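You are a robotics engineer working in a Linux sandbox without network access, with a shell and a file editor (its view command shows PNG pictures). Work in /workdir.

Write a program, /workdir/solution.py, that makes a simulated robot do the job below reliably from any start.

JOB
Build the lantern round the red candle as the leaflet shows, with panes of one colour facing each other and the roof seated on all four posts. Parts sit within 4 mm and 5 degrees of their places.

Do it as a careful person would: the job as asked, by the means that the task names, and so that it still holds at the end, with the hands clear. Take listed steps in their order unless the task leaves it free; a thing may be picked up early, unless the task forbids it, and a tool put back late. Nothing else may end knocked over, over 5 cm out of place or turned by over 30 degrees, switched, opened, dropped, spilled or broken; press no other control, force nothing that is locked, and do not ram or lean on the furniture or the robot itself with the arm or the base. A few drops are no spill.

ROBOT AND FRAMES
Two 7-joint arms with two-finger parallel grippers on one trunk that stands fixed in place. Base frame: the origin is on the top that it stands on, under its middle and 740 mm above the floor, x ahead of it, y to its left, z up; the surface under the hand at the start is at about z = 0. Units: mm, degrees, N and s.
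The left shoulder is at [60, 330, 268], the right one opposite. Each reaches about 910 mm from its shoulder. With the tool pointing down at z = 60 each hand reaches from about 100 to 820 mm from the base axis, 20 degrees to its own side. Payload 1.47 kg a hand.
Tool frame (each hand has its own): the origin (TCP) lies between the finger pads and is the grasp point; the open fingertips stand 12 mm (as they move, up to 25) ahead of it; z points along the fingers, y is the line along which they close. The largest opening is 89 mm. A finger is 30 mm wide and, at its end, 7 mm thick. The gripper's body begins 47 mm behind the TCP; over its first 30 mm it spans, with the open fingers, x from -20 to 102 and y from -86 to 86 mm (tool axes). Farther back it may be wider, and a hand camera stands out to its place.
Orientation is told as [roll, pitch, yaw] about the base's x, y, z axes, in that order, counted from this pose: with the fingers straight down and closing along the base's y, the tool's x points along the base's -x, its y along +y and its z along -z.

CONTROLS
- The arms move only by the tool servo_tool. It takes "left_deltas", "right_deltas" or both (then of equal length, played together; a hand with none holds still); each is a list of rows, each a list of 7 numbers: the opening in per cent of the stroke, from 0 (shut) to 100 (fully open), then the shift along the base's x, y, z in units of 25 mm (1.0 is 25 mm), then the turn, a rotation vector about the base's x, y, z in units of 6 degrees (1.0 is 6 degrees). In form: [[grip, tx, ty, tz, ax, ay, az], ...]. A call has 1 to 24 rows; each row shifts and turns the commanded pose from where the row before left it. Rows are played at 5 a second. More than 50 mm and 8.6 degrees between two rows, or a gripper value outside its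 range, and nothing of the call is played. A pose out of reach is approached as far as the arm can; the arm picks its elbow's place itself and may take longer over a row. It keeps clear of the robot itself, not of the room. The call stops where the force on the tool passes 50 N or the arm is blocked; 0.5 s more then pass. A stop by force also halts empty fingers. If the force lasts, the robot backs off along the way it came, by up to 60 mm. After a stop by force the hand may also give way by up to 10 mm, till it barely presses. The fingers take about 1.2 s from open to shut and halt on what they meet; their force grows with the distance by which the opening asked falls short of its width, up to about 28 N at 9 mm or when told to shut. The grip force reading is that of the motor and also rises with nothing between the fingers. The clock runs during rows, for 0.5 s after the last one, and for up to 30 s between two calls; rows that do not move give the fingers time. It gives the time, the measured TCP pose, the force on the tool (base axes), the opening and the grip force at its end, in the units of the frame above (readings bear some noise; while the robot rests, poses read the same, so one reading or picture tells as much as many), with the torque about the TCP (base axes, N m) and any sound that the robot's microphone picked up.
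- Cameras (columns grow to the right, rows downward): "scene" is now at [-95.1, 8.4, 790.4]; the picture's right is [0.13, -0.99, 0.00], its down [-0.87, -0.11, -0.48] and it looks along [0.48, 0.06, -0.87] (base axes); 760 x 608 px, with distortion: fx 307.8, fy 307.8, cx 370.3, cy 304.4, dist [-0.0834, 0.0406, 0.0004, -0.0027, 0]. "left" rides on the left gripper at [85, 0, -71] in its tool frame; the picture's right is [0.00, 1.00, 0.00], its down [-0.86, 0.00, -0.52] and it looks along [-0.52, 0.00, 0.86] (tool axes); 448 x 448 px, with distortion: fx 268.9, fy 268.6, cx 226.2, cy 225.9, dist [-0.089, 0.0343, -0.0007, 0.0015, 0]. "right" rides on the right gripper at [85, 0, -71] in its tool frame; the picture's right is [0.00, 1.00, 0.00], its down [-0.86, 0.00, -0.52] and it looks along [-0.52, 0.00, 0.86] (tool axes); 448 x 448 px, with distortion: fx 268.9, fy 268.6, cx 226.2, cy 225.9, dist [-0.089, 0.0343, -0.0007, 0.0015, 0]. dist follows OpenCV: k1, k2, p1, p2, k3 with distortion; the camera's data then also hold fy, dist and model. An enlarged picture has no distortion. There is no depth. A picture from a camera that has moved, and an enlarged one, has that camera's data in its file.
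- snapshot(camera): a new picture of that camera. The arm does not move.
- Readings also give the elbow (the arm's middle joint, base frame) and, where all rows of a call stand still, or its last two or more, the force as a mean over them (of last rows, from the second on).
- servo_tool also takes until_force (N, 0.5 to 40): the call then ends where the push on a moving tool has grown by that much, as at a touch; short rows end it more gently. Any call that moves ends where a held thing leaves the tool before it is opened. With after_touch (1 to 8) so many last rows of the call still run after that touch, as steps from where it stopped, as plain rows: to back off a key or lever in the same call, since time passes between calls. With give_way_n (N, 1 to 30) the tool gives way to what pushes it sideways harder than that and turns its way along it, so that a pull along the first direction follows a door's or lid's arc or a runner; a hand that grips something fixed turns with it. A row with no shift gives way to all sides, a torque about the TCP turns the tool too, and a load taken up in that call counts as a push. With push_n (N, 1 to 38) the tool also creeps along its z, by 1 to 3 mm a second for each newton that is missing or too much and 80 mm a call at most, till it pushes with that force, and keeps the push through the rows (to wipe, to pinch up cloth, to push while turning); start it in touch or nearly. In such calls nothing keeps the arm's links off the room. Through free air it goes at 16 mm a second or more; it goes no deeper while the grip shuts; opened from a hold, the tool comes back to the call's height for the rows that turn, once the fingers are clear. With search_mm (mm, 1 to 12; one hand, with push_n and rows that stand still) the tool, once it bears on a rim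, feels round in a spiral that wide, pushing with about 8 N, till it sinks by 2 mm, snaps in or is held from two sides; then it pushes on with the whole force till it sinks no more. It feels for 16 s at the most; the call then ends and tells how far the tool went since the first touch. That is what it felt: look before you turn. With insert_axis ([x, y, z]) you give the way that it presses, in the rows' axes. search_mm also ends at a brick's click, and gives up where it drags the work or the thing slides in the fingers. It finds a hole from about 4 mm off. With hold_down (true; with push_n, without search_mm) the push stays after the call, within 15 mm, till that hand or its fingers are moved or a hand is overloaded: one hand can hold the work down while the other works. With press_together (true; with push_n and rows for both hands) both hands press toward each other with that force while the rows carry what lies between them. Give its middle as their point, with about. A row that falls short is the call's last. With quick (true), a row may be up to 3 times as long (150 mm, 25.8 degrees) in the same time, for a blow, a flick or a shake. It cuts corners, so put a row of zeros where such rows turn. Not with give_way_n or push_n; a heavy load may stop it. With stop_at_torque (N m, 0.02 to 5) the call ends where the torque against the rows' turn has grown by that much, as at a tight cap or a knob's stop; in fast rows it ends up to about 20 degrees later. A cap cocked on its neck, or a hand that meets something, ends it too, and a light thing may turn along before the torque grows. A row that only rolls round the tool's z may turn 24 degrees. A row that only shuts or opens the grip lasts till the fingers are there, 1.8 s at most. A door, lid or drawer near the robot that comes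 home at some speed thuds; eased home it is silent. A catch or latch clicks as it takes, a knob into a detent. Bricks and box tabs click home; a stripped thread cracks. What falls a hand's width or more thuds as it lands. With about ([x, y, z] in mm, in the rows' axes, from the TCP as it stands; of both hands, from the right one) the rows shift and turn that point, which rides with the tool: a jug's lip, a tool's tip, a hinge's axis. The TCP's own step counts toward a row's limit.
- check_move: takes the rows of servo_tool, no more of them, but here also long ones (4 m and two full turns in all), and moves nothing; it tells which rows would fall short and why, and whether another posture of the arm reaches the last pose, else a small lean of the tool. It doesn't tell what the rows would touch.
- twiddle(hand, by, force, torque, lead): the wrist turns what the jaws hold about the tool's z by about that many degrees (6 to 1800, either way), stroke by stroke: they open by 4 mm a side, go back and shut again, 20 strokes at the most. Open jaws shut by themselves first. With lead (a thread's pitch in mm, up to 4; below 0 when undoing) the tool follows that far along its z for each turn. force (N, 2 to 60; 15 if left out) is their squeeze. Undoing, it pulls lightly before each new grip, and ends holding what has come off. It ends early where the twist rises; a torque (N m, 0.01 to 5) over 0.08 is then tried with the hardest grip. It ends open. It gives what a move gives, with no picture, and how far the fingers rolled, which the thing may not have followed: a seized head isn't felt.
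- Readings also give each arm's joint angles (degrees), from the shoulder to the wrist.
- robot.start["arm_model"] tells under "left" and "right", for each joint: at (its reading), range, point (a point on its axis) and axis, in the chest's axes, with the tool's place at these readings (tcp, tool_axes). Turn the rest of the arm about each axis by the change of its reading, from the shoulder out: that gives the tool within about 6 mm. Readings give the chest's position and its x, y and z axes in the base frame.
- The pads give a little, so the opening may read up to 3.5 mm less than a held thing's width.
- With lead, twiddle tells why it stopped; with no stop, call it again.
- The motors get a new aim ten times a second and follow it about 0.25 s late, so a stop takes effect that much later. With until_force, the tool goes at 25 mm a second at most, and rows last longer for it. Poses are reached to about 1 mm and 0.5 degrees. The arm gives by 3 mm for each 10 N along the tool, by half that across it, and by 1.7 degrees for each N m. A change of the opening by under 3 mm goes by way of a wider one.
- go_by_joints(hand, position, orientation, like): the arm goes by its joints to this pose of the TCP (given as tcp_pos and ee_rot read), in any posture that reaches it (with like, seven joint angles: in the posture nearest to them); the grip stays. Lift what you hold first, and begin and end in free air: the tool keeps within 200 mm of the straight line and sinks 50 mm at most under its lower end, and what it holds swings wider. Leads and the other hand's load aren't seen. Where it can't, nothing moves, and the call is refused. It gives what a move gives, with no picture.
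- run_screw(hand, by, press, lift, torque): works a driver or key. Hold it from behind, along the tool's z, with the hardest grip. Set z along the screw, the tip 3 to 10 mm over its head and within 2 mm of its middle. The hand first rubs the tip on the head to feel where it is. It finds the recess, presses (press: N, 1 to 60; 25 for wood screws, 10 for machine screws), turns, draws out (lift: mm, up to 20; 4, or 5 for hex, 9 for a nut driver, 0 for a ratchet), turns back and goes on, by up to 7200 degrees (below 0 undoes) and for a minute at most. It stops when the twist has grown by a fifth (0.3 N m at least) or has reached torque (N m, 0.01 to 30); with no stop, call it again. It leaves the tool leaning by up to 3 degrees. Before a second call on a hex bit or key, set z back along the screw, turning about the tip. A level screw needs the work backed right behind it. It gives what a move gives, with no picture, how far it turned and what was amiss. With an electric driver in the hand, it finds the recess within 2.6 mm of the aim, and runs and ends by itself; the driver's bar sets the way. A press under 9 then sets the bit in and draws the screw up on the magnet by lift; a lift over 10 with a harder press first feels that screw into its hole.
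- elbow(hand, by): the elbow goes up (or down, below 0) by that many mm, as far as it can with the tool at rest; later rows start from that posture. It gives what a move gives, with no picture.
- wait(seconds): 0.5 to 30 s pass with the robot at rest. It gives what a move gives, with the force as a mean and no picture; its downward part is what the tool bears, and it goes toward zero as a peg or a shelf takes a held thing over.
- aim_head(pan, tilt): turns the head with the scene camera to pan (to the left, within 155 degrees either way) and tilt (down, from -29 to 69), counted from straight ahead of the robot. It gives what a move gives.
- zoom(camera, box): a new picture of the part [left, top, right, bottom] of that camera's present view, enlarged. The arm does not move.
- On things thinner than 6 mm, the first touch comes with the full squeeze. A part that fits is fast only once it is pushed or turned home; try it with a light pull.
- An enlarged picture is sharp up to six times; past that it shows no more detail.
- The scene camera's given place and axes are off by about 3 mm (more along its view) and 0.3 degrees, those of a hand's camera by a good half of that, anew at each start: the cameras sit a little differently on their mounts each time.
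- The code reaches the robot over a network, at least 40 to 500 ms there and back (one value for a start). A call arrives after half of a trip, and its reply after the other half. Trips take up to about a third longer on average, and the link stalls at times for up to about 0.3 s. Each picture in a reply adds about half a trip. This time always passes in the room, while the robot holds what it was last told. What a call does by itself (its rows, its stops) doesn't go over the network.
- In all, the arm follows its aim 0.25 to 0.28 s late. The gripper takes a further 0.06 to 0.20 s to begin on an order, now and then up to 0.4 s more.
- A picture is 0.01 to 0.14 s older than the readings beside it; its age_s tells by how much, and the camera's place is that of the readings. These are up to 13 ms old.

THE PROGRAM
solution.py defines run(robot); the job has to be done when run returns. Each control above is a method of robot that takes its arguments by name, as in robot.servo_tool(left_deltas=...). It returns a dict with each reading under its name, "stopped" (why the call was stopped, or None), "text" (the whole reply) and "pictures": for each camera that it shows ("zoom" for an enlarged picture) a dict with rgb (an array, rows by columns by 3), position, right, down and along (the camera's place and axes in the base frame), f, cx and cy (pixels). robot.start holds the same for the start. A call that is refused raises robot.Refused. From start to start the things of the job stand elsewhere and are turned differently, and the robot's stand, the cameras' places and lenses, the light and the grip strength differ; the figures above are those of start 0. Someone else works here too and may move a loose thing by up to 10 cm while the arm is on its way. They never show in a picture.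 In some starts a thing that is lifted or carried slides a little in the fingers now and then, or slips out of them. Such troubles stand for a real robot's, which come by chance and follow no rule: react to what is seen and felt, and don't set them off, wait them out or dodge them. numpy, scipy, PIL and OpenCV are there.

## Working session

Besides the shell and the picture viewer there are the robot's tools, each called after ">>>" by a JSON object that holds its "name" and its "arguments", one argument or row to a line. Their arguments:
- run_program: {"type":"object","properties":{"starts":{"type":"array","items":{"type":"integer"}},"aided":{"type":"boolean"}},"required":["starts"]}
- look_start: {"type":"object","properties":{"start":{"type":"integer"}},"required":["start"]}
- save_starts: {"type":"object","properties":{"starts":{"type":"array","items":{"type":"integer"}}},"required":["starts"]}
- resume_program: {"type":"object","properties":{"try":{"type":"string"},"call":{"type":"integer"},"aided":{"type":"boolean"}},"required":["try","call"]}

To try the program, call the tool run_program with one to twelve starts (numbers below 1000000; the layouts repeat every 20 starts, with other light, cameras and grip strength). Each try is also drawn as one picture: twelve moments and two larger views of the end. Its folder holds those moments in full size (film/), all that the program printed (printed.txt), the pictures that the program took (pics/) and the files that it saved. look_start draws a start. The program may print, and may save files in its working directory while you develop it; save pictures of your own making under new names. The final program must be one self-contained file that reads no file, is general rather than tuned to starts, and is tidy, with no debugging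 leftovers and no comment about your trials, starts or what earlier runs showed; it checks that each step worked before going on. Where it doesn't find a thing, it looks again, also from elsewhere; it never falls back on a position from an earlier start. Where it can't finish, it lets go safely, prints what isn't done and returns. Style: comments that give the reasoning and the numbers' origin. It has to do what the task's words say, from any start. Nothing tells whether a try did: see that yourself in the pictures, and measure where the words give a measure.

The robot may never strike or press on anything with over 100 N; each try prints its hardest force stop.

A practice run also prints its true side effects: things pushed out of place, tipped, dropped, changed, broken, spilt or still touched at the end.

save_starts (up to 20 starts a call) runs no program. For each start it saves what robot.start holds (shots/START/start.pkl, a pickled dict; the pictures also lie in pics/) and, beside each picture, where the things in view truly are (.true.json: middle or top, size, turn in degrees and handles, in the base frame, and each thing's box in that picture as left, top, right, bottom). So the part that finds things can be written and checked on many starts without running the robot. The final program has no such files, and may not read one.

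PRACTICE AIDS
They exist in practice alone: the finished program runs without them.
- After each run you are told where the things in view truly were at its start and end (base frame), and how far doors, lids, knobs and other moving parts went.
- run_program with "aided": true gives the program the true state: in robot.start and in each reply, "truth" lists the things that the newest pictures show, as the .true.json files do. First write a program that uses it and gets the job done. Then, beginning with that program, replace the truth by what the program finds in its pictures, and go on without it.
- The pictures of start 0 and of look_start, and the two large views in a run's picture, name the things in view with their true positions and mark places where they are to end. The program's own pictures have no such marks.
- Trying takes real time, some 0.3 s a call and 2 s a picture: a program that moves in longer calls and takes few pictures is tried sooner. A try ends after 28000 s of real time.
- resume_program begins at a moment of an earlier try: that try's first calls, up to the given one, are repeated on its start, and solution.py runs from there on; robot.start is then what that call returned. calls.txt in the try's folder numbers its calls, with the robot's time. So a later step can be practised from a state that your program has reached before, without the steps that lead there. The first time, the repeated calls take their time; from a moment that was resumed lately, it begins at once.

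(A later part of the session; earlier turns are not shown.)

View /tmp/m.png

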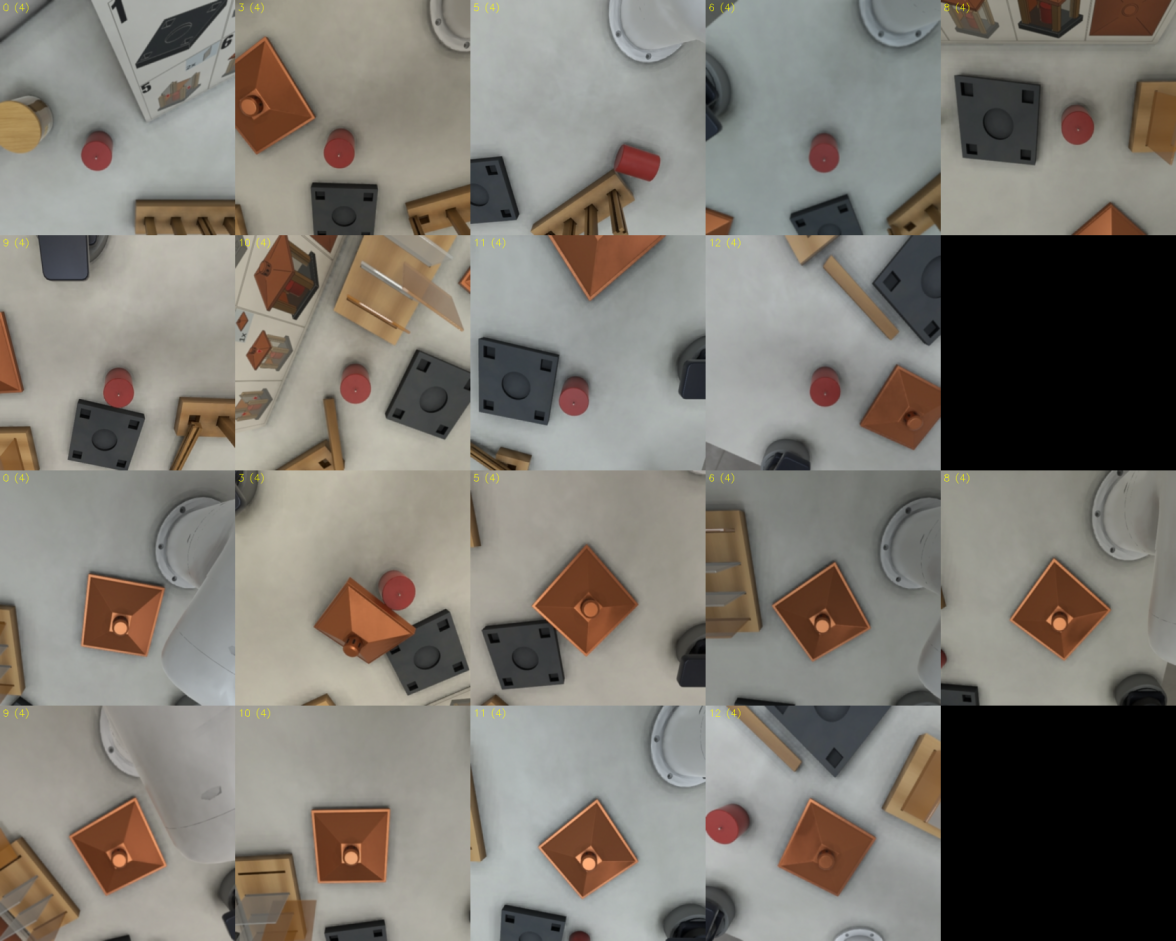

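```bash
cd /workdir && wc -l src/*.py dev/*.py && cat src/10_geometry.py src/20_parts.py
```

```text
   144 src/10_geometry.py
   125 src/20_parts.py
   330 src/30_vision.py
   280 src/40_arm.py
   350 src/50_bench.py
   582 src/60_build.py
  1811 dev/_all.py
    14 dev/bp.py
    18 dev/col.py
    24 dev/drops.py
     9 dev/ed.py
    28 dev/exp.py
    50 dev/fit0.py
   102 dev/hooks.py
    22 dev/kin.py
    32 dev/lib.py
    12 dev/mont.py
    19 dev/sheet.py
    17 dev/t1.py
    13 dev/t2.py
    17 dev/t3.py
    38 dev/t4.py
    13 dev/t5.py
    14 dev/t6.py
    20 dev/t_mast.py
     9 dev/t_show.py
    15 dev/t_spot.py
  4108 total
import itertools
from collections import namedtuple

import cv2
import numpy as np
from scipy import ndimage
from scipy.optimize import least_squares
from scipy.spatial import KDTree
from scipy.spatial.transform import Rotation

# ----------------------------------------------------------------------------------------------
# Poses are 4 x 4 matrices; lengths are in mm, angles in degrees.
# ----------------------------------------------------------------------------------------------

X, Y, Z = np.eye(3)


def pose(position=(0, 0, 0), yaw=0.0):
    c, s = np.cos(np.radians(yaw)), np.sin(np.radians(yaw))
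    T = np.eye(4)
    T[:2, :2] = [[c, -s], [s, c]]
    T[:3, 3] = position
    return T


def step(d):
    """The pose for six numbers: a shift and a rotation vector."""
    T = pose(d[:3])
    T[:3, :3] = Rotation.from_rotvec(np.asarray(d[3:], float), degrees=True).as_matrix()
    return T


def unstep(T):
    return np.r_[T[:3, 3], Rotation.from_matrix(T[:3, :3]).as_rotvec(degrees=True)]


def turn(axis, angle):
    return step(np.r_[0, 0, 0, np.asarray(axis) * angle])


def swing(a, b):
    """The least turn that takes the direction a to b."""
    axis = np.cross(a, b)
    return turn(unit(axis), np.degrees(np.arctan2(norm(axis), a @ b)))


def inv(T):
    return np.linalg.inv(T)


def apply(T, points):
    return np.asarray(points, float) @ T[:3, :3].T + T[:3, 3]


def at(T):
    return T[:3, 3].copy()


def shifted(T, shift):
    return pose(shift) @ T


def at_height(T, z):
    return shifted(T, Z * (z - T[2, 3]))


def norm(v):
    return np.linalg.norm(v, axis=-1)


def unit(v):
    return v / (norm(v)[..., None] + 1e-12)


def wrap(angle, period=360.0):
    return (angle + period / 2) % period - period / 2


def yaw_of(T):
    """The turn about the vertical that is left when the tilt is taken out."""
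    return np.degrees(np.arctan2(T[1, 0] - T[0, 1], T[0, 0] + T[1, 1]))


def tilt_of(T):
    return np.degrees(np.arccos(np.clip(T[2, 2], -1, 1)))


def upright(T):
    return pose(at(T), yaw_of(T))


def nearest_alike(T, like, period):
    """Of the poses of a symmetric part, the one that is turned most nearly as `like`."""
    return T @ pose(yaw=period * round(yaw_of(inv(T) @ like) / period))


def apart(A, B):
    """The distance between two poses, seen from above."""
    return norm(at(A)[:2] - at(B)[:2])


CORNERS = np.array(list(itertools.product((-1, 1), repeat=3)), float)


class Box(namedtuple("Box", "frame half")):
    @staticmethod
    def between(low, high):
        low, high = np.array(low, float), np.array(high, float)
        return Box(pose((low + high) / 2), abs(high - low) / 2)

    @staticmethod
    def along(a, b, radius):
        return Box(shifted(swing(Z, b - a), (a + b) / 2), np.array([radius, radius, norm(b - a) / 2]))

    def moved(self, T):
        return Box(T @ self.frame, self.half)

    def grown(self, margin):
        return Box(self.frame, self.half + margin)

    def corners(self):
        return apply(self.frame, CORNERS * self.half)

    def dots(self):
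        """Points all over the box, 12 mm apart at most."""
        axes = [np.linspace(-h, h, int(h / 6) + 2) for h in self.half]
        grid = np.stack(np.meshgrid(*axes), -1).reshape(-1, 3)
        return apply(self.frame, grid[np.isclose(abs(grid), self.half).any(1)])

    def distance(self, points):
        """From points to the box; below zero inside it."""
        over = abs(apply(inv(self.frame), points)) - self.half
        return norm(np.maximum(over, 0)) + np.minimum(over.max(-1), 0)

    def hides(self, eye, points):
        """Which points the box hides from the eye."""
        local = inv(self.frame)
        origin = apply(local, eye)
        ray = apply(local, points) - origin + 1e-9
        a, b = (-self.half - origin) / ray, (self.half - origin) / ray
        enter, leave = np.minimum(a, b).max(1), np.maximum(a, b).min(1)
        return (enter < leave) & (enter < 1) & (leave > 0)


# ----------------------------------------------------------------------------------------------
# The kit. All sizes were measured on the parts in enlarged pictures.
# ----------------------------------------------------------------------------------------------

FOOT_TOP = 24.0
SOCKET = 48.0            # from the foot's middle to a socket's, along either side
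SOCKET_DEPTH = 16.0
RECESS_DEPTH = 8.0
CANDLE_HEIGHT = 70.0
POST_LENGTH = 150.0
POST_TOP = FOOT_TOP - SOCKET_DEPTH + POST_LENGTH
GROOVE_FLOOR = 5.0       # from a post's axis; grooves are 4 mm wide and 4 mm deep
PANE_WIDTH, PANE_HEIGHT = 85.0, 120.0
ROOF_HEIGHT = 65.0
ROOF_SOCKET_DEPTH = 10.0
RACK_TOP, RACK_FLOOR = 30.0, 8.0
POST_HOLES = (-82.5, -27.5, 27.5, 82.5)
PANE_SLOTS = (-66.0, -22.0, 22.0, 66.0)


def rectangle(a, b, middle=(0, 0)):
    return np.array([(a, -b), (a, b), (-a, b), (-a, -b)], float) + middle


def circle(radius):
    angle = np.radians(np.arange(0, 360, 7.5))
    return radius * np.c_[np.cos(angle), np.sin(angle)]


class Shape:
    """A part as a camera sees it: points on its edges, and the solids that fill its outline."""

    def __init__(self, paint, spacing, period=360, inner=0.4):
        self.paint, self.spacing, self.period = paint, spacing, period
        self.inner = inner                 # how surely edges within the outline show
        self.samples = np.zeros((0, 14))   # point, tangent, both faces' normals, bevel, smooth
        self.solids = []                   # corner points of convex pieces
        self.boxes = []                    # the same pieces, roughly, for hiding and clearance
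        self.load = []                     # room where other parts may stand on it

    def edge(self, p, q, a, b, bevel=0.0, smooth=False, spacing=None):
        """An edge from p to q between faces with normals a and b. A smooth one belongs to a
        curved face and shows only where it is the outline."""
        p, q = np.array(p, float), np.array(q, float)
        count = max(1, round(norm(q - p) / (spacing or self.spacing)))
        rows = [np.r_[p + (q - p) * (i + 0.5) / count, unit(q - p), a, b, bevel, smooth]
                for i in range(count)]
        self.samples = np.vstack([self.samples, rows])
        return self

    def prism(self, outline, low, high, bevel=0.0, rim_spacing=None):
        for before, p, q in zip(np.roll(outline, 1, 0), outline, np.roll(outline, -1, 0)):
            side, last = (unit(np.cross([*d, 0], Z)) for d in (q - p, p - before))
            self.edge([*p, high], [*q, high], side, Z, bevel, spacing=rim_spacing)
            self.edge([*p, low], [*q, low], side, -Z, bevel, spacing=rim_spacing)
            smooth = side @ last > 0.9
            self.edge([*p, low], [*p, high], side, last, 0 if smooth else bevel, smooth)
        self.solids.append(np.array([[*p, z] for p in outline for z in (low, high)]))
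        self.boxes.append(Box.between([*outline.min(0), low], [*outline.max(0), high]))
        return self

    def pocket(self, outline, z):
        """The rim of a hole in a top face."""
        for p, q in zip(outline, np.roll(outline, -1, 0)):
            self.edge([*p, z], [*q, z], unit(np.cross(Z, [*(q - p), 0])), Z, spacing=3.5)
        return self

    def placed(self, T, margin=0.0):
        return [box.moved(T).grown(margin) for box in self.boxes]

    def corners(self, T):
        return apply(T, np.vstack(self.solids))


def make_foot():
    shape = Shape("dark", 4, period=90, inner=1).prism(rectangle(66, 66), 0, FOOT_TOP)
    for middle in rectangle(SOCKET, SOCKET):
        shape.pocket(rectangle(9.5, 9.5, middle), FOOT_TOP)
    return shape.pocket(circle(26), FOOT_TOP)


def make_roof():
    """A plate, a hipped top on it, and a chamfered knob."""
    shape = Shape("copper", 4, period=90).prism(rectangle(66, 66), -ROOF_HEIGHT, -52)
    shape.prism(circle(14), -24, -3)
    shape.solids.append(np.r_[np.c_[rectangle(62, 62), [-52] * 4],
                              np.c_[rectangle(17, 17), [-24] * 4]])
    shape.boxes.append(Box.between([-40, -40, -52], [40, 40, -38]))
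    return shape


def make_rack(a, b, holes, height):
    shape = Shape("wood", 5, period=180).prism(rectangle(a, b), 0, RACK_TOP)
    shape.load = [Box.between([x - holes[1], -holes[2], RACK_TOP], [x + holes[1], holes[2], height])
                  for x in holes[0]]
    return shape


def make_groove():
    """The edges that a groove in its +x face adds to a post."""
    shape = Shape(None, 0.6)
    shape.edge([GROOVE_FLOOR, -1.4, 0], [GROOVE_FLOOR, 1.4, 0], X, Z)
    for side in (-1, 1):
        shape.edge([5.6, 2 * side, 0], [8.0, 2 * side, 0], -side * Y, Z)
    return shape


# The foot and the racks have their origin under their middle. Parts that get carried have it in
# the middle of their top, where the fingers hold them. A post's grooves face its +x and +y; a
# pane's width runs along its x.
FOOT = make_foot()
POST_RACK = make_rack(110, 35, (POST_HOLES, 11, 11), RACK_FLOOR + POST_LENGTH)
PANE_RACK = make_rack(90, 55, (PANE_SLOTS, 5, 44), RACK_FLOOR + PANE_HEIGHT)
CANDLE = Shape("red", 4, period=1, inner=0.25).prism(circle(25), -CANDLE_HEIGHT, 0, bevel=1.0)
POST = Shape("wood", 5, period=90).prism(rectangle(9, 9), -POST_LENGTH, 0, 0.6, rim_spacing=1.2)
PANE = Shape(None, 4, period=180).prism(rectangle(PANE_WIDTH / 2, 1.5), -PANE_HEIGHT, 0)
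ROOF = make_roof()
GROOVE = make_groove()

NAMES = {FOOT: "foot", POST_RACK: "post block", PANE_RACK: "pane block", CANDLE: "candle",
         POST: "post", PANE: "pane", ROOF: "roof"}
LENGTH = {CANDLE: CANDLE_HEIGHT, POST: POST_LENGTH, PANE: PANE_HEIGHT, ROOF: ROOF_HEIGHT}
RACKS = {POST: POST_RACK, PANE: PANE_RACK}
```

```bash
cd /workdir && cat src/30_vision.py
```

```text
# ----------------------------------------------------------------------------------------------
# Seeing: colour finds a part roughly, its edges give the pose.
# ----------------------------------------------------------------------------------------------

class Lens:
    """A camera's geometry. `mount` corrects its stated pose; `blockers` are boxes known to stand
    in its way."""

    def __init__(self, picture, mount=np.eye(4), blockers=()):
        self.stated = pose(picture["position"])
        axes = np.array([picture["right"], picture["down"], picture["along"]], float).T
        self.stated[:3, :3] = Rotation.from_matrix(axes).as_matrix()
        self.frame = self.stated @ mount
        self.focal = np.array([picture["f"], picture.get("fy", picture["f"])], float)
        self.centre = np.array([picture["cx"], picture["cy"]], float)
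        self.dist = np.array(picture.get("dist", np.zeros(5)), float)
        self.size = np.array(np.shape(picture["rgb"])[1::-1])
        self.blockers = [box for box in blockers if box.distance(at(self.frame)) > 0]

    def project(self, points):
        q = apply(inv(self.frame), points)
        x, y = np.moveaxis(np.clip(q[..., :2] / np.maximum(q[..., 2:], 1.0), -3, 3), -1, 0)
        k1, k2, p1, p2, k3 = self.dist
        r2 = x * x + y * y
        radial = 1 + r2 * (k1 + r2 * (k2 + r2 * k3))
        bent = np.stack([x * radial + 2 * p1 * x * y + p2 * (r2 + 2 * x * x),
                         y * radial + 2 * p2 * x * y + p1 * (r2 + 2 * y * y)], -1)
        return bent * self.focal + self.centre

    def point_at(self, pixel, z):
        """Where the line of sight through a pixel reaches the height z; None if it doesn't."""
        flat = ((np.asarray(pixel, float) - self.centre) / self.focal).reshape(1, 1, 2)
        ray = self.frame[:3, :3] @ [*cv2.undistortPoints(flat, np.eye(3), self.dist).ravel(), 1]
        if ray[2] > -0.2 or z > self.frame[2, 3]:
            return None
        return at(self.frame) + ray * (z - self.frame[2, 3]) / ray[2]

    def shows(self, points, blockers=(), border=3):
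        pixels = self.project(points)
        seen = ((pixels > border) & (pixels < self.size - 1 - border)).all(1)
        for box in [*self.blockers, *blockers]:
            seen &= ~box.hides(at(self.frame), points)
        return seen

    def box_round(self, points):
        """A zoom box that holds the points, with the picture's proportions. Beyond six times a
        zoom shows no more."""
        pixels = self.project(points).clip(0, self.size)
        share = np.clip(((np.ptp(pixels, axis=0) + 8) / self.size).max(), 1 / 6, 1)
        size = self.size * share
        corner = ((pixels.min(0) + pixels.max(0) - size) / 2).clip(0, self.size - size)
        return [int(n) for n in (*corner, *(corner + size))]


class View(Lens):
    """A picture. `white` is the table's colour in its camera."""

    def __init__(self, picture, mount=np.eye(4), blockers=(), white=None):
        super().__init__(picture, mount, blockers)
        self.rgb = cv2.GaussianBlur(np.asarray(picture["rgb"], np.float32), (0, 0), 0.7)
        self.white = self.table_colour() if white is None else white
        self.masks = {}

    def sample(self, image, pixels):
        pixels = pixels.astype(np.float32)
        return cv2.remap(image, pixels[..., 0], pixels[..., 1], cv2.INTER_LINEAR,
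                         borderMode=cv2.BORDER_REPLICATE)

    def table_colour(self):
        """The light grey table is most of what lies in front of the robot."""
        grid = np.mgrid[0:600:12, -500:500:12, 0:1].reshape(3, -1).T
        grid = grid[self.shows(grid)]
        colours = self.sample(self.rgb, self.project(grid)[None])[0] if len(grid) > 200 \
            else self.rgb[::4, ::4].reshape(-1, 3)
        grey = colours[np.ptp(colours, axis=1) < 0.25 * colours.max(1)]
        return np.median(grey[grey.sum(1) >= np.median(grey.sum(1))], 0)

    def tint(self, rgb):
        """Hue, saturation and brightness against the table. They come from the logarithms of
        red to green and green to blue, which shade and exposure leave alone."""
        r, g, b = np.moveaxis((rgb + 2) / self.white, -1, 0)
        warm, yellow = np.log(r / g), np.log(g / b)
        return np.degrees(np.arctan2(yellow, warm)), np.hypot(warm, yellow), (r + g + b) / 3

    def tint_at(self, points):
        return np.median(self.tint(self.sample(self.rgb, self.project(points)[None])[0]), 1)

    def mask(self, paint):
        """Where a paint shows. Measured hue and saturation: candle 0 and 0.6 to 1, roof 39 and
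        0.7, wood 55 and 0.4, amber pane 44 and 0.3; the foot is 0.4 times as bright as the table."""
        if not self.masks:
            hue, strength, light = self.tint(self.rgb)
            self.masks = {
                "red": (abs(hue) < 18) & (strength > 0.4),
                "copper": (abs(hue - 37) < 11) & (strength > 0.5),
                "wood": (abs(hue - 59) < 13) & (strength > 0.22),
                "amber": (abs(hue - 47) < 17) & (strength > 0.15) & (strength < 0.5),
                "dark": (light < 0.6) & ((strength < 0.15) | (abs(wrap(hue + 125)) < 60)),
            }
        return self.masks[paint].astype(np.float32)


def outline(view, solids, origin, size):
    """Convex solids drawn into a window of the picture."""
    image = np.zeros(size[::-1], np.uint8)
    for corners in solids:
        pixels = np.round((view.project(corners) - origin) * 8).astype(np.int32)
        cv2.fillConvexPoly(image, cv2.convexHull(pixels), 1, shift=3)
    return image


def overlap(view, mask, shape, T, slack):
    """Slides the part's outline over a mask by up to `slack` mm. Gives the best score (the share
    of paint inside less that in a band around it, 1 at best) and the pose there."""
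    middle = shape.corners(T).mean(0)
    scale = view.focal[0] / max(apply(inv(view.frame), middle)[2], 50)
    band, play = max(2, round(9 * scale)), round(slack * scale)
    pixels = view.project(shape.corners(T))
    origin = np.floor(pixels.min(0)).astype(int) - band - 1
    size = np.ceil(pixels.max(0)).astype(int) + band + 2 - origin
    if size.max() > view.size.max():
        return 0.0, T
    inside = outline(view, [apply(T, s) for s in shape.solids], origin, size)
    load = outline(view, [box.moved(T).corners() for box in shape.load], origin, size)
    ring = cv2.dilate(inside, np.ones((2 * band + 1,) * 2, np.uint8)) * (1 - inside) * (1 - load)
    inside = inside * (1 - 0.7 * load)
    template = np.float32(inside / max(inside.sum(), 1) - ring / max(ring.sum(), 1))
    window = cv2.warpAffine(mask, np.float32(np.c_[np.eye(2), play - origin]),
                            tuple(int(n) for n in size + 2 * play))
    _, score, _, best = cv2.minMaxLoc(cv2.matchTemplate(window, template, cv2.TM_CCORR))
    moved = view.point_at(view.project(middle) + best - play, middle[2])
    return (0.0, T) if moved is None else (score, shifted(T, moved - middle))


def seeds(view, mask, z, extent):
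    """Places to start from: the middle of each patch of paint, and a grid over those that are
    so large that the part may have run together with something else."""
    _, labels, stats, centres = cv2.connectedComponentsWithStats(
        cv2.morphologyEx(mask.astype(np.uint8), cv2.MORPH_CLOSE, np.ones((3, 3), np.uint8)))
    grid = np.mgrid[-200:750:60, -700:701:60, 0:1].reshape(3, -1).T + Z * z
    grid = grid[view.shows(grid)]
    under = labels[tuple(view.project(grid).round().astype(int).T[::-1])]
    for label in range(1, len(stats)):
        area, seed = stats[label, cv2.CC_STAT_AREA], view.point_at(centres[label], z)
        far = norm(seed - at(view.frame)) if seed is not None else 1000
        share = area * (far / view.focal[0]) ** 2 / extent[:2].prod()
        if share > 2.5:
            yield from grid[under == label][::1 + (under == label).sum() // 60]
        if 0.1 < share < 12 and seed is not None and -250 < seed[0] < 800 and abs(seed[1]) < 750:
            yield seed


def spot(view, shape, rest, paint=None, least=0.35):
    """Rough poses where the paint has the outline of the part, the likeliest first. `rest` is
    its pose when it lies at the origin with no turn."""
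    mask = view.mask(paint or shape.paint)
    corners = shape.corners(rest)
    middle, extent = corners.mean(0), np.ptp(corners, axis=0)
    period = shape.period if tilt_of(rest) < 1 else 180
    found = []
    for seed in seeds(view, mask, middle[2], extent):
        score, T = max((overlap(view, mask, shape, pose(seed, yaw) @ shifted(rest, -middle), 70)
                        for yaw in np.arange(0, period, 10)), key=lambda r: r[0])
        if score < 0.6 * least:
            continue
        for change in (6, 3, 1.5):
            pivot = pose(shape.corners(T).mean(0))
            score, T = max((overlap(view, mask, shape, pivot @ pose(yaw=a) @ inv(pivot) @ T, 12)
                            for a in (0, -change, change)), key=lambda r: r[0])
        if score > least:
            found.append((score, T))
    found.sort(key=lambda r: -r[0])
    return [T for i, (_, T) in enumerate(found) if all(apart(T, U) > 15 for _, U in found[:i])]


class Edges:
    """The edges that a part at a pose should show in a view, and the picture across each."""

    STEP = 0.5           # pixels between samples across an edge
    FAINT = 0.02         # contrast per pixel that counts half; the grain is a fifth of it

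    def __init__(self, shape, T, view, blockers, spread):
        point, tangent, a, b = np.split(shape.samples[:, :12], 4, axis=1)
        bevel, smooth = shape.samples[:, 12:13], shape.samples[:, 13] > 0
        sight = unit(apply(inv(T), at(view.frame)) - point)
        faces = np.c_[(sight * a).sum(1), (sight * b).sum(1)]
        rim = faces.min(1) <= 0
        out = unit(np.cross(tangent, sight))
        out *= np.where((out * (a + b)).sum(1) < 0, -1, 1)[:, None]
        # A rounded edge shows its outline a little inside the sharp one.
        point = point + bevel * (np.where(rim[:, None], out, unit(a + b)) - a - b)
        keep = (faces.max(1) > 0) & (rim | ~smooth) & view.shows(apply(T, point), blockers)
        if len(shape.boxes) > 1:
            for box in shape.placed(T, -4.5):
                keep &= ~box.hides(at(view.frame), apply(T, point))
        self.count = keep.sum()
        if not self.count:
            return
        point, tangent, out, rim, smooth = (n[keep] for n in (point, tangent, out, rim, smooth))
        # How surely each should show: less so between two faces of one colour, on a curved
        # face's shiny flank, in the shade along the table, and behind what stands on the part.
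        place = apply(T, point)
        self.due = np.where(rim & ~smooth & (place[:, 2] > 5), 1.0, shape.inner)
        for box in shape.load:
            self.due[box.moved(T).hides(at(view.frame), place)] = 0.1
        self.pixel = view.project(apply(T, point))
        along = unit(view.project(apply(T, point + 0.1 * tangent)) - self.pixel)
        outward = view.project(apply(T, point + out)) - self.pixel
        self.normal = np.c_[-along[:, 1], along[:, 0]]
        self.normal *= np.where((outward * self.normal).sum(1) < 0, -1, 1)[:, None]
        self.scale = norm(outward)
        # How far each edge moves across itself for a step in each of the six pose numbers.
        self.slope = np.stack([((view.project(apply(T @ step(d), point)) - self.pixel)
                                * self.normal).sum(1) * 20 for d in np.eye(6) / 20], 1)
        reach = int(np.clip(2.5 * norm(self.slope * spread).max() + 5, 0, 110))
        self.offsets = np.arange(-reach, reach + 0.1, self.STEP)
        line = self.pixel[:, None] + self.normal[:, None] * self.offsets[None, :, None]
        colour = np.mean([view.sample(view.rgb, line + along[:, None] * d) for d in (-1, 0, 1)], 0)
        change = norm(ndimage.gaussian_filter1d(colour, 1.2, axis=1, order=1)) / self.STEP / 1.73
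        before, after = np.roll(change, 1, 1), np.roll(change, -1, 1)
        self.where = self.offsets + self.STEP * np.clip(
            (after - before) / (2 * (2 * change - before - after) + 1e-9), -0.5, 0.5)
        contrast = change / (colour.mean(2) + 20)
        self.weight = contrast ** 2 / (contrast ** 2 + self.FAINT ** 2)
        self.weight *= (change > before) & (change >= after)
        # The weak echo that sharpening leaves beside a strong edge is no edge.
        self.weight *= change > 0.3 * ndimage.maximum_filter1d(change, 17, axis=1)
        self.weight *= ((line > 0) & (line < view.size - 1)).all(2)
        self.plain = self.weight.copy()
        if shape.paint:
            painted = view.sample(view.mask(shape.paint), line)
            inner = np.maximum(np.roll(painted, 4, 1), np.roll(painted, 7, 1))
            outer = np.roll(painted, -6, 1)
            # Shade or a pane in front may dull the paint, so it is no more than a preference.
            self.weight *= (0.4 + 0.6 * inner) * np.where(rim[:, None], 1 - 0.3 * outer,
                                                          0.5 + 0.25 * outer)

    def scores(self, steps, width):
        """How well the edges agree with the picture for many small changes of the pose."""
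        cells = 2 * round(width / self.STEP / 2) + 1
        field = ndimage.maximum_filter1d(self.weight, cells, axis=1, mode="constant")
        field = ndimage.uniform_filter1d(field, cells, axis=1, mode="constant")
        index = np.round((steps @ self.slope.T - self.offsets[0]) / self.STEP).astype(int)
        return field[np.arange(self.count), index.clip(0, len(self.offsets) - 1)].sum(1)

    def nearest(self, width):
        """For each point: how far off its edge in the picture is, how much it counts, and how
        clear it is whatever its colour."""
        best = (self.weight * np.exp(-0.5 * (self.offsets / width) ** 2)).argmax(1)
        rows = np.arange(self.count)
        return self.where[rows, best], self.weight[rows, best], self.plain[rows, best]


# support: the share of the expected edge points that were found; cov: of the six pose numbers.
Fit = namedtuple("Fit", "pose support count cov")


def fit(shape, guess, views, spread, blockers=()):
    """The pose near `guess` at which the part's edges lie on those in the pictures. `spread` says
    how far each of the six pose numbers (in the part's own axes) may be off; 0 holds it fixed."""
    spread = np.maximum(np.array(spread, float), 1e-4)

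    def measure(T, reach):
        return [e for e in (Edges(shape, T, v, blockers, reach) for v in views) if e.count]

    # Parallel edges make many false matches, so the whole range is sampled first, and then ever
    # closer round the best samples.
    edges = measure(guess, spread)
    if not edges:
        return Fit(guess, 0.0, 0, np.diag(spread ** 2))
    random = np.random.default_rng(0)
    best = np.zeros((1, 6))
    for share in (1, 0.4, 0.2, 0.1, 0.05):
        steps = best[random.integers(len(best), size=2000)]
        steps = np.r_[best, steps + random.normal(size=steps.shape) * spread * share]
        score = sum(e.scores(steps, max(1.5, 0.3 * share * np.median(norm(e.slope * spread))))
                    for e in edges) - ((steps / spread) ** 2).sum(1) / 4
        best = steps[np.argsort(-score)[:30]]
    T = guess @ step(best[0])
    for width in (3, 2, 1.2, 1.2):
        edges = measure(T, 0 * spread)
        if not edges:
            return Fit(guess, 0.0, 0, np.diag(spread ** 2))
        off, clear, plain = np.concatenate([e.nearest(width) for e in edges], 1)
        slope = np.vstack([e.slope for e in edges])
        slack = 0.7 + 0.12 * np.concatenate([e.scale for e in edges])
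        change, drift = np.zeros(6), unstep(inv(guess) @ T)
        for _ in range(5):
            rest = (off - slope @ change) / slack
            # Neighbouring points share their errors, so each counts for less than it might.
            weight = 2 * clear / slack ** 2 / (1 + (rest * 1.8 / width) ** 2) ** 2
            cov = inv(slope.T @ (slope * weight[:, None]) + np.diag(spread ** -2))
            change = cov @ (slope.T @ (weight * off) - drift / spread ** 2)
        T = T @ step(change)
    due = np.concatenate([e.due for e in edges])
    return Fit(T, np.average((abs(rest) < 1) & (plain > 0.25), weights=due), len(rest), cov)


def groove_turn(post, views, blockers=()):
    """The post's pose, turned so that its grooves face +x and +y; None if the notches in its top
    aren't plain to see."""
    marks = np.zeros(4)
    for side in range(4):
        found = [Edges(GROOVE, post @ pose(yaw=90 * side), v, blockers, np.zeros(6)) for v in views]
        clear = [clear * (abs(off) < 1 + 0.4 * e.scale)
                 for e in found if e.count for off, clear, _ in [e.nearest(1 + 0.4 * e.scale.mean())]]
        marks[side] = np.concatenate(clear).mean() if clear else 0
    pairs = marks + np.roll(marks, -1)
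    second, first = np.argsort(pairs)[-2:]
    return post @ pose(yaw=90 * first) if pairs[first] - pairs[second] > 0.2 else None


def calibrate(sightings, foot):
    """The correction to a hand camera's stated pose that lets all its sightings (view, fit) of
    the foot agree on one foot flat on the table. Gives it, the foot and the worst misfit."""
    # Readings of the hand's place are good to 0.15 mm; the mount is off by 2 mm and 0.2 degrees.
    jitter = np.diag(np.square([0.15, 0.15, 0.2, 0.04, 0.04, 0.04]))
    mount_spread = np.array([2, 2, 2, 0.25, 0.25, 0.25])
    whiten = [inv(np.linalg.cholesky(found.cov + jitter)) for _, found in sightings]

    def misfits(p):
        place = pose([p[0], p[1], 0], p[2])
        return np.array([w @ unstep(inv(view.stated @ step(p[3:]) @ inv(view.frame) @ found.pose)
                                    @ place) for (view, found), w in zip(sightings, whiten)])

    p = least_squares(lambda p: np.r_[misfits(p).ravel(), p[3:] / mount_spread],
                      np.r_[at(foot)[:2], yaw_of(foot), np.zeros(6)], loss="soft_l1", f_scale=2).x
    return step(p[3:]), pose([p[0], p[1], 0], p[2]), abs(misfits(p)).max()
```

```bash
cd /workdir && cat src/40_arm.py
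```

```text
# ----------------------------------------------------------------------------------------------
# The arms. A hand's pose is the TCP with the axes that ee_rot tells: for a hand that points down,
# z is up, the fingers close along y and the camera stands out toward -x.
# ----------------------------------------------------------------------------------------------

class Trouble(Exception):
    """A step went wrong; a new look may mend it."""


class Slipped(Trouble):
    """The part has left the fingers."""

    def __init__(self, shape, place):
        super().__init__(f"the {NAMES[shape]} has slipped out of the fingers")
        self.shape, self.place = shape, place


STROKE = 89.0
SHOULDER_HEIGHT = 268.0
WRIST = 247.0                            # from the TCP back to the last bend, by the arm's model
FREE, LOADED, SLOW = 40.0, 24.0, 6.0     # mm a row: empty hand, with a part, close to things

# Where the hand is to be, and its yaw counted on through full turns, which the wrist cares about.
Stop = namedtuple("Stop", "pose yaw")


def tip_length(opening):
    """How far the fingertips stand ahead of the TCP: they come forward as they shut."""
    return 25 - 13 * (opening / STROKE) ** 2


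def finger_boxes(opening):
    """The two fingers first, then their thicker roots and the links that carry them."""
    gap, tip = opening / 2, tip_length(opening)
    return [Box.between([-x, side * (gap + near), low], [x, side * (gap + far), high])
            for x, near, far, low, high in ((15.5, 0, 8.5, -tip, 38 - tip),
                                            (16.5, 3, 15, 14 - tip, 42 - tip),
                                            (20, 5, 32, 34 - tip, 50), (20, 5, 44, 47, 80))
            for side in (-1, 1)]


# The gripper's housing and the wrist, the camera on its stalk, the trunk's pedestal and bar, and
# the room that the arms keep free for the head's mast.
HAND_BODY = [Box.between([-40, -56, 50], [40, 56, 170]), Box.between([-52, -52, 170], [52, 52, 330])]
HAND_CAMERA = Box.between([-103, -18, 47], [-40, 18, 130])
TRUNK = [Box.between([-45, -45, 0], [45, 45, 100]), Box.between([-120, -24, 88], [78, 24, 120])]
MAST = Box.between([-35, -35, 100], [35, 35, 500])


def rows_between(start, goal, opening, stride, degrees=8.0, ease=False):
    """servo_tool rows along the straight line between two stops."""
    shift = at(goal.pose) - at(start.pose)
    spin = goal.yaw - start.yaw
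    lean = [Rotation.from_matrix((pose(yaw=-s.yaw) @ s.pose)[:3, :3]) for s in (start, goal)]
    tilt = (lean[0].inv() * lean[1]).as_rotvec()
    angle = abs(spin) + np.degrees(norm(tilt))
    count = int(np.ceil(max(norm(shift) / stride, angle / degrees, 1e-3)))
    # Half rows at both ends spare a held part the jerk.
    shares = np.r_[0.5, np.ones(count), 0.5] if ease and count > 1 else np.ones(count)
    marks = np.r_[0, np.cumsum(shares)] / shares.sum()
    turns = [Rotation.from_euler("z", start.yaw + spin * m, degrees=True) * lean[0]
             * Rotation.from_rotvec(tilt * m) for m in marks]
    # Any turn at all scatters the hand's angles anew, so none is asked where none is needed.
    return [[100 * opening / STROKE, *(shift * share / 25),
             *((b * a.inv()).as_rotvec(degrees=True) / 6 * (angle > 0.02))]
            for share, a, b in zip(np.diff(marks), turns, turns[1:])]


class Arm:
    def __init__(self, robot, side):
        self.robot, self.side = robot, side
        self.sign = 1 if side == "left" else -1
        self.shoulder = np.array([60.0, 330.0 * self.sign, 0.0])      # seen from above
        self.partner = None
        self.opening = STROKE
        self.yaw = 0.0
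        self.read(robot.start)
        self.yaw += 360 * round((self.easy_yaw(self.pose) + self.sign * self.joints[6] - self.yaw)
                                / 360)
        self.aim = at(self.pose)           # where the commanded pose is believed to be
        self.shape = self.hold = None      # what the fingers hold, and its pose in the hand
        self.held_width = 0.0              # the opening that reads on it
        self.free_width = STROKE           # and one that lets it go
        picture = robot.start["pictures"][side]
        self.lens, self.white = Lens(picture), View(picture).white
        self.camera = inv(self.pose) @ self.lens.stated
        self.mount = np.eye(4)
        self.calibrated = False

    def read(self, reply):
        self.pose = pose(reply[self.side + "_tcp_pos"])
        self.pose[:3, :3] = Rotation.from_euler("xyz", reply[self.side + "_ee_rot"],
                                                degrees=True).as_matrix()
        self.yaw += wrap(yaw_of(self.pose) - self.yaw)
        self.width = reply[self.side + "_gripper_width"]
        self.joints = reply[self.side + "_joint angles"]
        self.elbow = np.array(reply[self.side + "_elbow"], float)
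        self.force = np.array(reply.get(self.side + "_mean force",
                                        reply[self.side + "_contact_force"]), float)

    def hand(self):
        return [box.moved(self.pose) for box in finger_boxes(self.width + 0.6) + HAND_BODY]

    def limbs(self):
        """Boxes round the column, the shoulder's housing, the upper arm and the forearm."""
        base = pose(self.shoulder, -self.sign * self.joints[0])
        return [Box.between([-65, -65, 0], [65, 65, 200]).moved(base),
                Box.between([-65, -110, 200], [65, 110, 335]).moved(base),
                Box.along(self.shoulder + SHOULDER_HEIGHT * Z, self.elbow, 70),
                Box.along(self.elbow, apply(self.pose, WRIST * Z), 60)]

    def bearing(self, T):
        """The direction and the distance of a pose from the shoulder."""
        x, y, _ = at(T) - self.shoulder
        return np.degrees(np.arctan2(y, x)), np.hypot(x, y)

    def easy_yaw(self, T):
        """The yaw that leaves the last joint in the middle of its range at this place."""
        return self.bearing(T @ pose(WRIST * Z))[0] + 180 * self.sign

    def stop(self, T, near=None):
        """A stop at the pose, wound up as nearly as can be to the yaw `near` (or the present)."""
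        near = self.yaw if near is None else near
        return Stop(T, near + wrap(yaw_of(T) - near))

    def stretch(self, T):
        """From the shoulder to the end of the forearm, which is 76 mm short of the hand's axis.
        By the arm's model the elbow allows 135 to 645 mm."""
        wrist = T @ pose(WRIST * Z)
        return np.hypot(self.bearing(wrist)[1] - 76, wrist[2, 3] - SHOULDER_HEIGHT)

    def windings(self, T):
        """The stops at a pose that the joints may allow; the elbow's swing helps the last one."""
        if tilt_of(T) > 57 or not 130 < self.stretch(T) < 650:
            return []
        easy = self.easy_yaw(T)
        stops = [self.stop(T, easy + full) for full in (-360, 0, 360)]
        return [stop for stop in stops if abs(stop.yaw - easy) < 195]

    def strain(self, stop, coming=None):
        """How awkward a stop is for the wrist and the elbow, coming from a yaw."""
        stretch = self.stretch(stop.pose)
        return (3 * max(0, abs(stop.yaw - self.easy_yaw(stop.pose)) - 130) + 2 * tilt_of(stop.pose)
                + max(0, stretch - 450) + 3 * max(0, 185 - stretch)
                + (0 if coming is None else 0.15 * abs(stop.yaw - coming)))

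    def here(self):
        return Stop(shifted(self.pose, self.aim - at(self.pose)), self.yaw)

    def part(self):
        return self.pose @ self.hold

    def lowest(self):
        """The height of the lowest point of the held part, or else of the fingers."""
        points = self.shape.corners(self.part()) if self.shape else self.hand()[0].corners()
        return points[:, 2].min()

    def tip(self):
        """The middle of the held part's lower end."""
        return apply(self.part(), -LENGTH[self.shape] * Z)

    # -- moving

    def play(self, rows, **options):
        """Plays rows. Gives why they were stopped, or None."""
        for first in range(0, len(rows), 24):
            some = np.array(rows[first:first + 24], float)
            reply = self.robot.servo_tool(**{self.side + "_deltas": some.tolist()}, **options)
            self.yaw += 6 * some[:, 6].sum() * (not reply["stopped"])
            self.read(reply)
            # Each move ends about 0.5 mm off by chance and up to 2 mm off by the way it came; a
            # reading is trusted in part, so that the chance share isn't chased.
            self.aim += 25 * some[:, 1:4].sum(0)
            miss = at(self.pose) - self.aim
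            self.aim += miss if reply["stopped"] or norm(miss) > 4 else 0.6 * miss
            if self.shape and (self.width < 0.5 * self.held_width
                               or "left the tool" in (reply["stopped"] or "")):
                shape, self.shape = self.shape, None
                raise Slipped(shape, at(self.pose))
            if reply["stopped"]:
                return reply["stopped"]
        return None

    def move(self, *goals, stride=None):
        """Through poses or stops, where nothing should be in the way."""
        rows, last = [], self.here()
        for goal in goals:
            goal = goal if isinstance(goal, Stop) else self.stop(goal, last.yaw)
            rows += rows_between(last, goal, self.opening,
                                 stride or (LOADED if self.shape else FREE), ease=bool(self.shape))
            last = goal
        stopped = self.play(rows)
        if not stopped and norm(at(self.pose) - at(last.pose)) > 8:
            stopped = self.play(rows_between(self.here(), last, self.opening, LOADED, 4))
        if stopped or norm(at(self.pose) - at(last.pose)) > 8:
            raise Trouble(f"the {self.side} arm fell short ({stopped})")

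    def shift_to(self, position, stride=None):
        self.move(shifted(self.pose, position - at(self.pose)), stride=stride)

    def draw_back(self, distance, stride=10):
        self.shift_to(self.aim + distance * self.pose[:3, 2], stride)

    def feel_to(self, position, force=3.0, stride=1.2):
        """A straight move that ends at a touch. True if it did. The arm gives 0.3 mm a newton and
        stops 0.25 s late, so rows of 1.2 mm add some 5 N to the force asked for."""
        goal = Stop(shifted(self.pose, position - at(self.pose)), self.yaw)
        return bool(self.play(rows_between(self.here(), goal, self.opening, stride),
                              until_force=force))

    def grip(self, opening):
        if opening > 0:
            self.shape = None
        self.opening = opening
        self.play([[100 * opening / STROKE, 0, 0, 0, 0, 0, 0]] * 3)

    def reaches(self, stops):
        """Whether the arm can go through the stops, clear of itself and within its joints."""
        for stride, degrees in ((250, 90), (2000, 170)):
            rows = [row for a, b in zip([self.here()] + stops, stops)
                    for row in rows_between(a, b, STROKE, stride, degrees)]
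            if len(rows) <= 24:
                break
        try:
            reply = self.robot.check_move(**{self.side + "_deltas": np.array(rows).tolist()})
        except self.robot.Refused:
            return False
        return "fall short" not in reply["text"]

    def crossing(self, start, goal, height, bulge):
        """Stops from `start` up to the height, across, and down to `goal`. The way across swings
        round the shoulder; `bulge` draws it toward that radius."""
        (a0, r0), (a1, r1) = self.bearing(start.pose), self.bearing(goal.pose)
        z0, z1 = (max(height, s.pose[2, 3]) for s in (start, goal))
        stops = [Stop(at_height(start.pose, z0), start.yaw)] if z0 > start.pose[2, 3] + 1 else []
        legs = max(int(abs(a1 - a0) // 35) + 1, 3 if bulge else 1)
        lean = [unstep(pose(yaw=-s.yaw) @ s.pose)[3:] for s in (start, goal)]
        for m in np.arange(1, legs) / legs:
            radius, yaw = bulge or r0 + (r1 - r0) * m, start.yaw + (goal.yaw - start.yaw) * m
            place = apply(pose(self.shoulder, a0 + (a1 - a0) * m), [radius, 0, z0 + (z1 - z0) * m])
            stops.append(Stop(pose(place, yaw) @ turn(lean[0] + (lean[1] - lean[0]) * m, 1), yaw))
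        if z1 > goal.pose[2, 3] + 1:
            stops.append(Stop(at_height(goal.pose, z1), goal.yaw))
        return [self.eased(stop) for stop in stops] + [goal]

    def eased(self, stop):
        """The stop, with the hand leaning toward the shoulder if the arm is at full stretch."""
        lean = np.degrees(np.clip(self.stretch(stop.pose) - 615, 0, 45) / WRIST)
        axis = unit(np.cross(Z, self.shoulder - at(stop.pose)))
        return Stop(pose(at(stop.pose)) @ turn(axis, lean) @ shifted(stop.pose, -at(stop.pose)),
                    stop.yaw)

    def route(self, *legs):
        """The stops of a way through legs (stop, height to cross at) that the arm can go, or
        None."""
        for bulge in (None, 215, 340, 150):
            stops = [self.here()]
            for goal, height in legs:
                far = apart(stops[-1].pose, goal.pose) > 120
                stops += self.crossing(stops[-1], goal, height, bulge if far else None)
            if self.reaches(stops[1:]):
                return stops[1:]
        return None

    # -- looking

    def look(self, points=None):
        """A picture from the hand's camera, enlarged to the points."""
        self.lens.frame = self.pose @ self.camera @ self.mount
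        if points is None:
            picture = self.robot.snapshot(camera=self.side)["pictures"][self.side]
        else:
            box = self.lens.box_round(points)
            picture = self.robot.zoom(camera=self.side, box=box)["pictures"]["zoom"]
        return View(picture, self.mount, [MAST, *self.robot_boxes()], self.white)

    def robot_boxes(self):
        return TRUNK + [box for arm in (self, self.partner) for box in arm.hand() + arm.limbs()]
```

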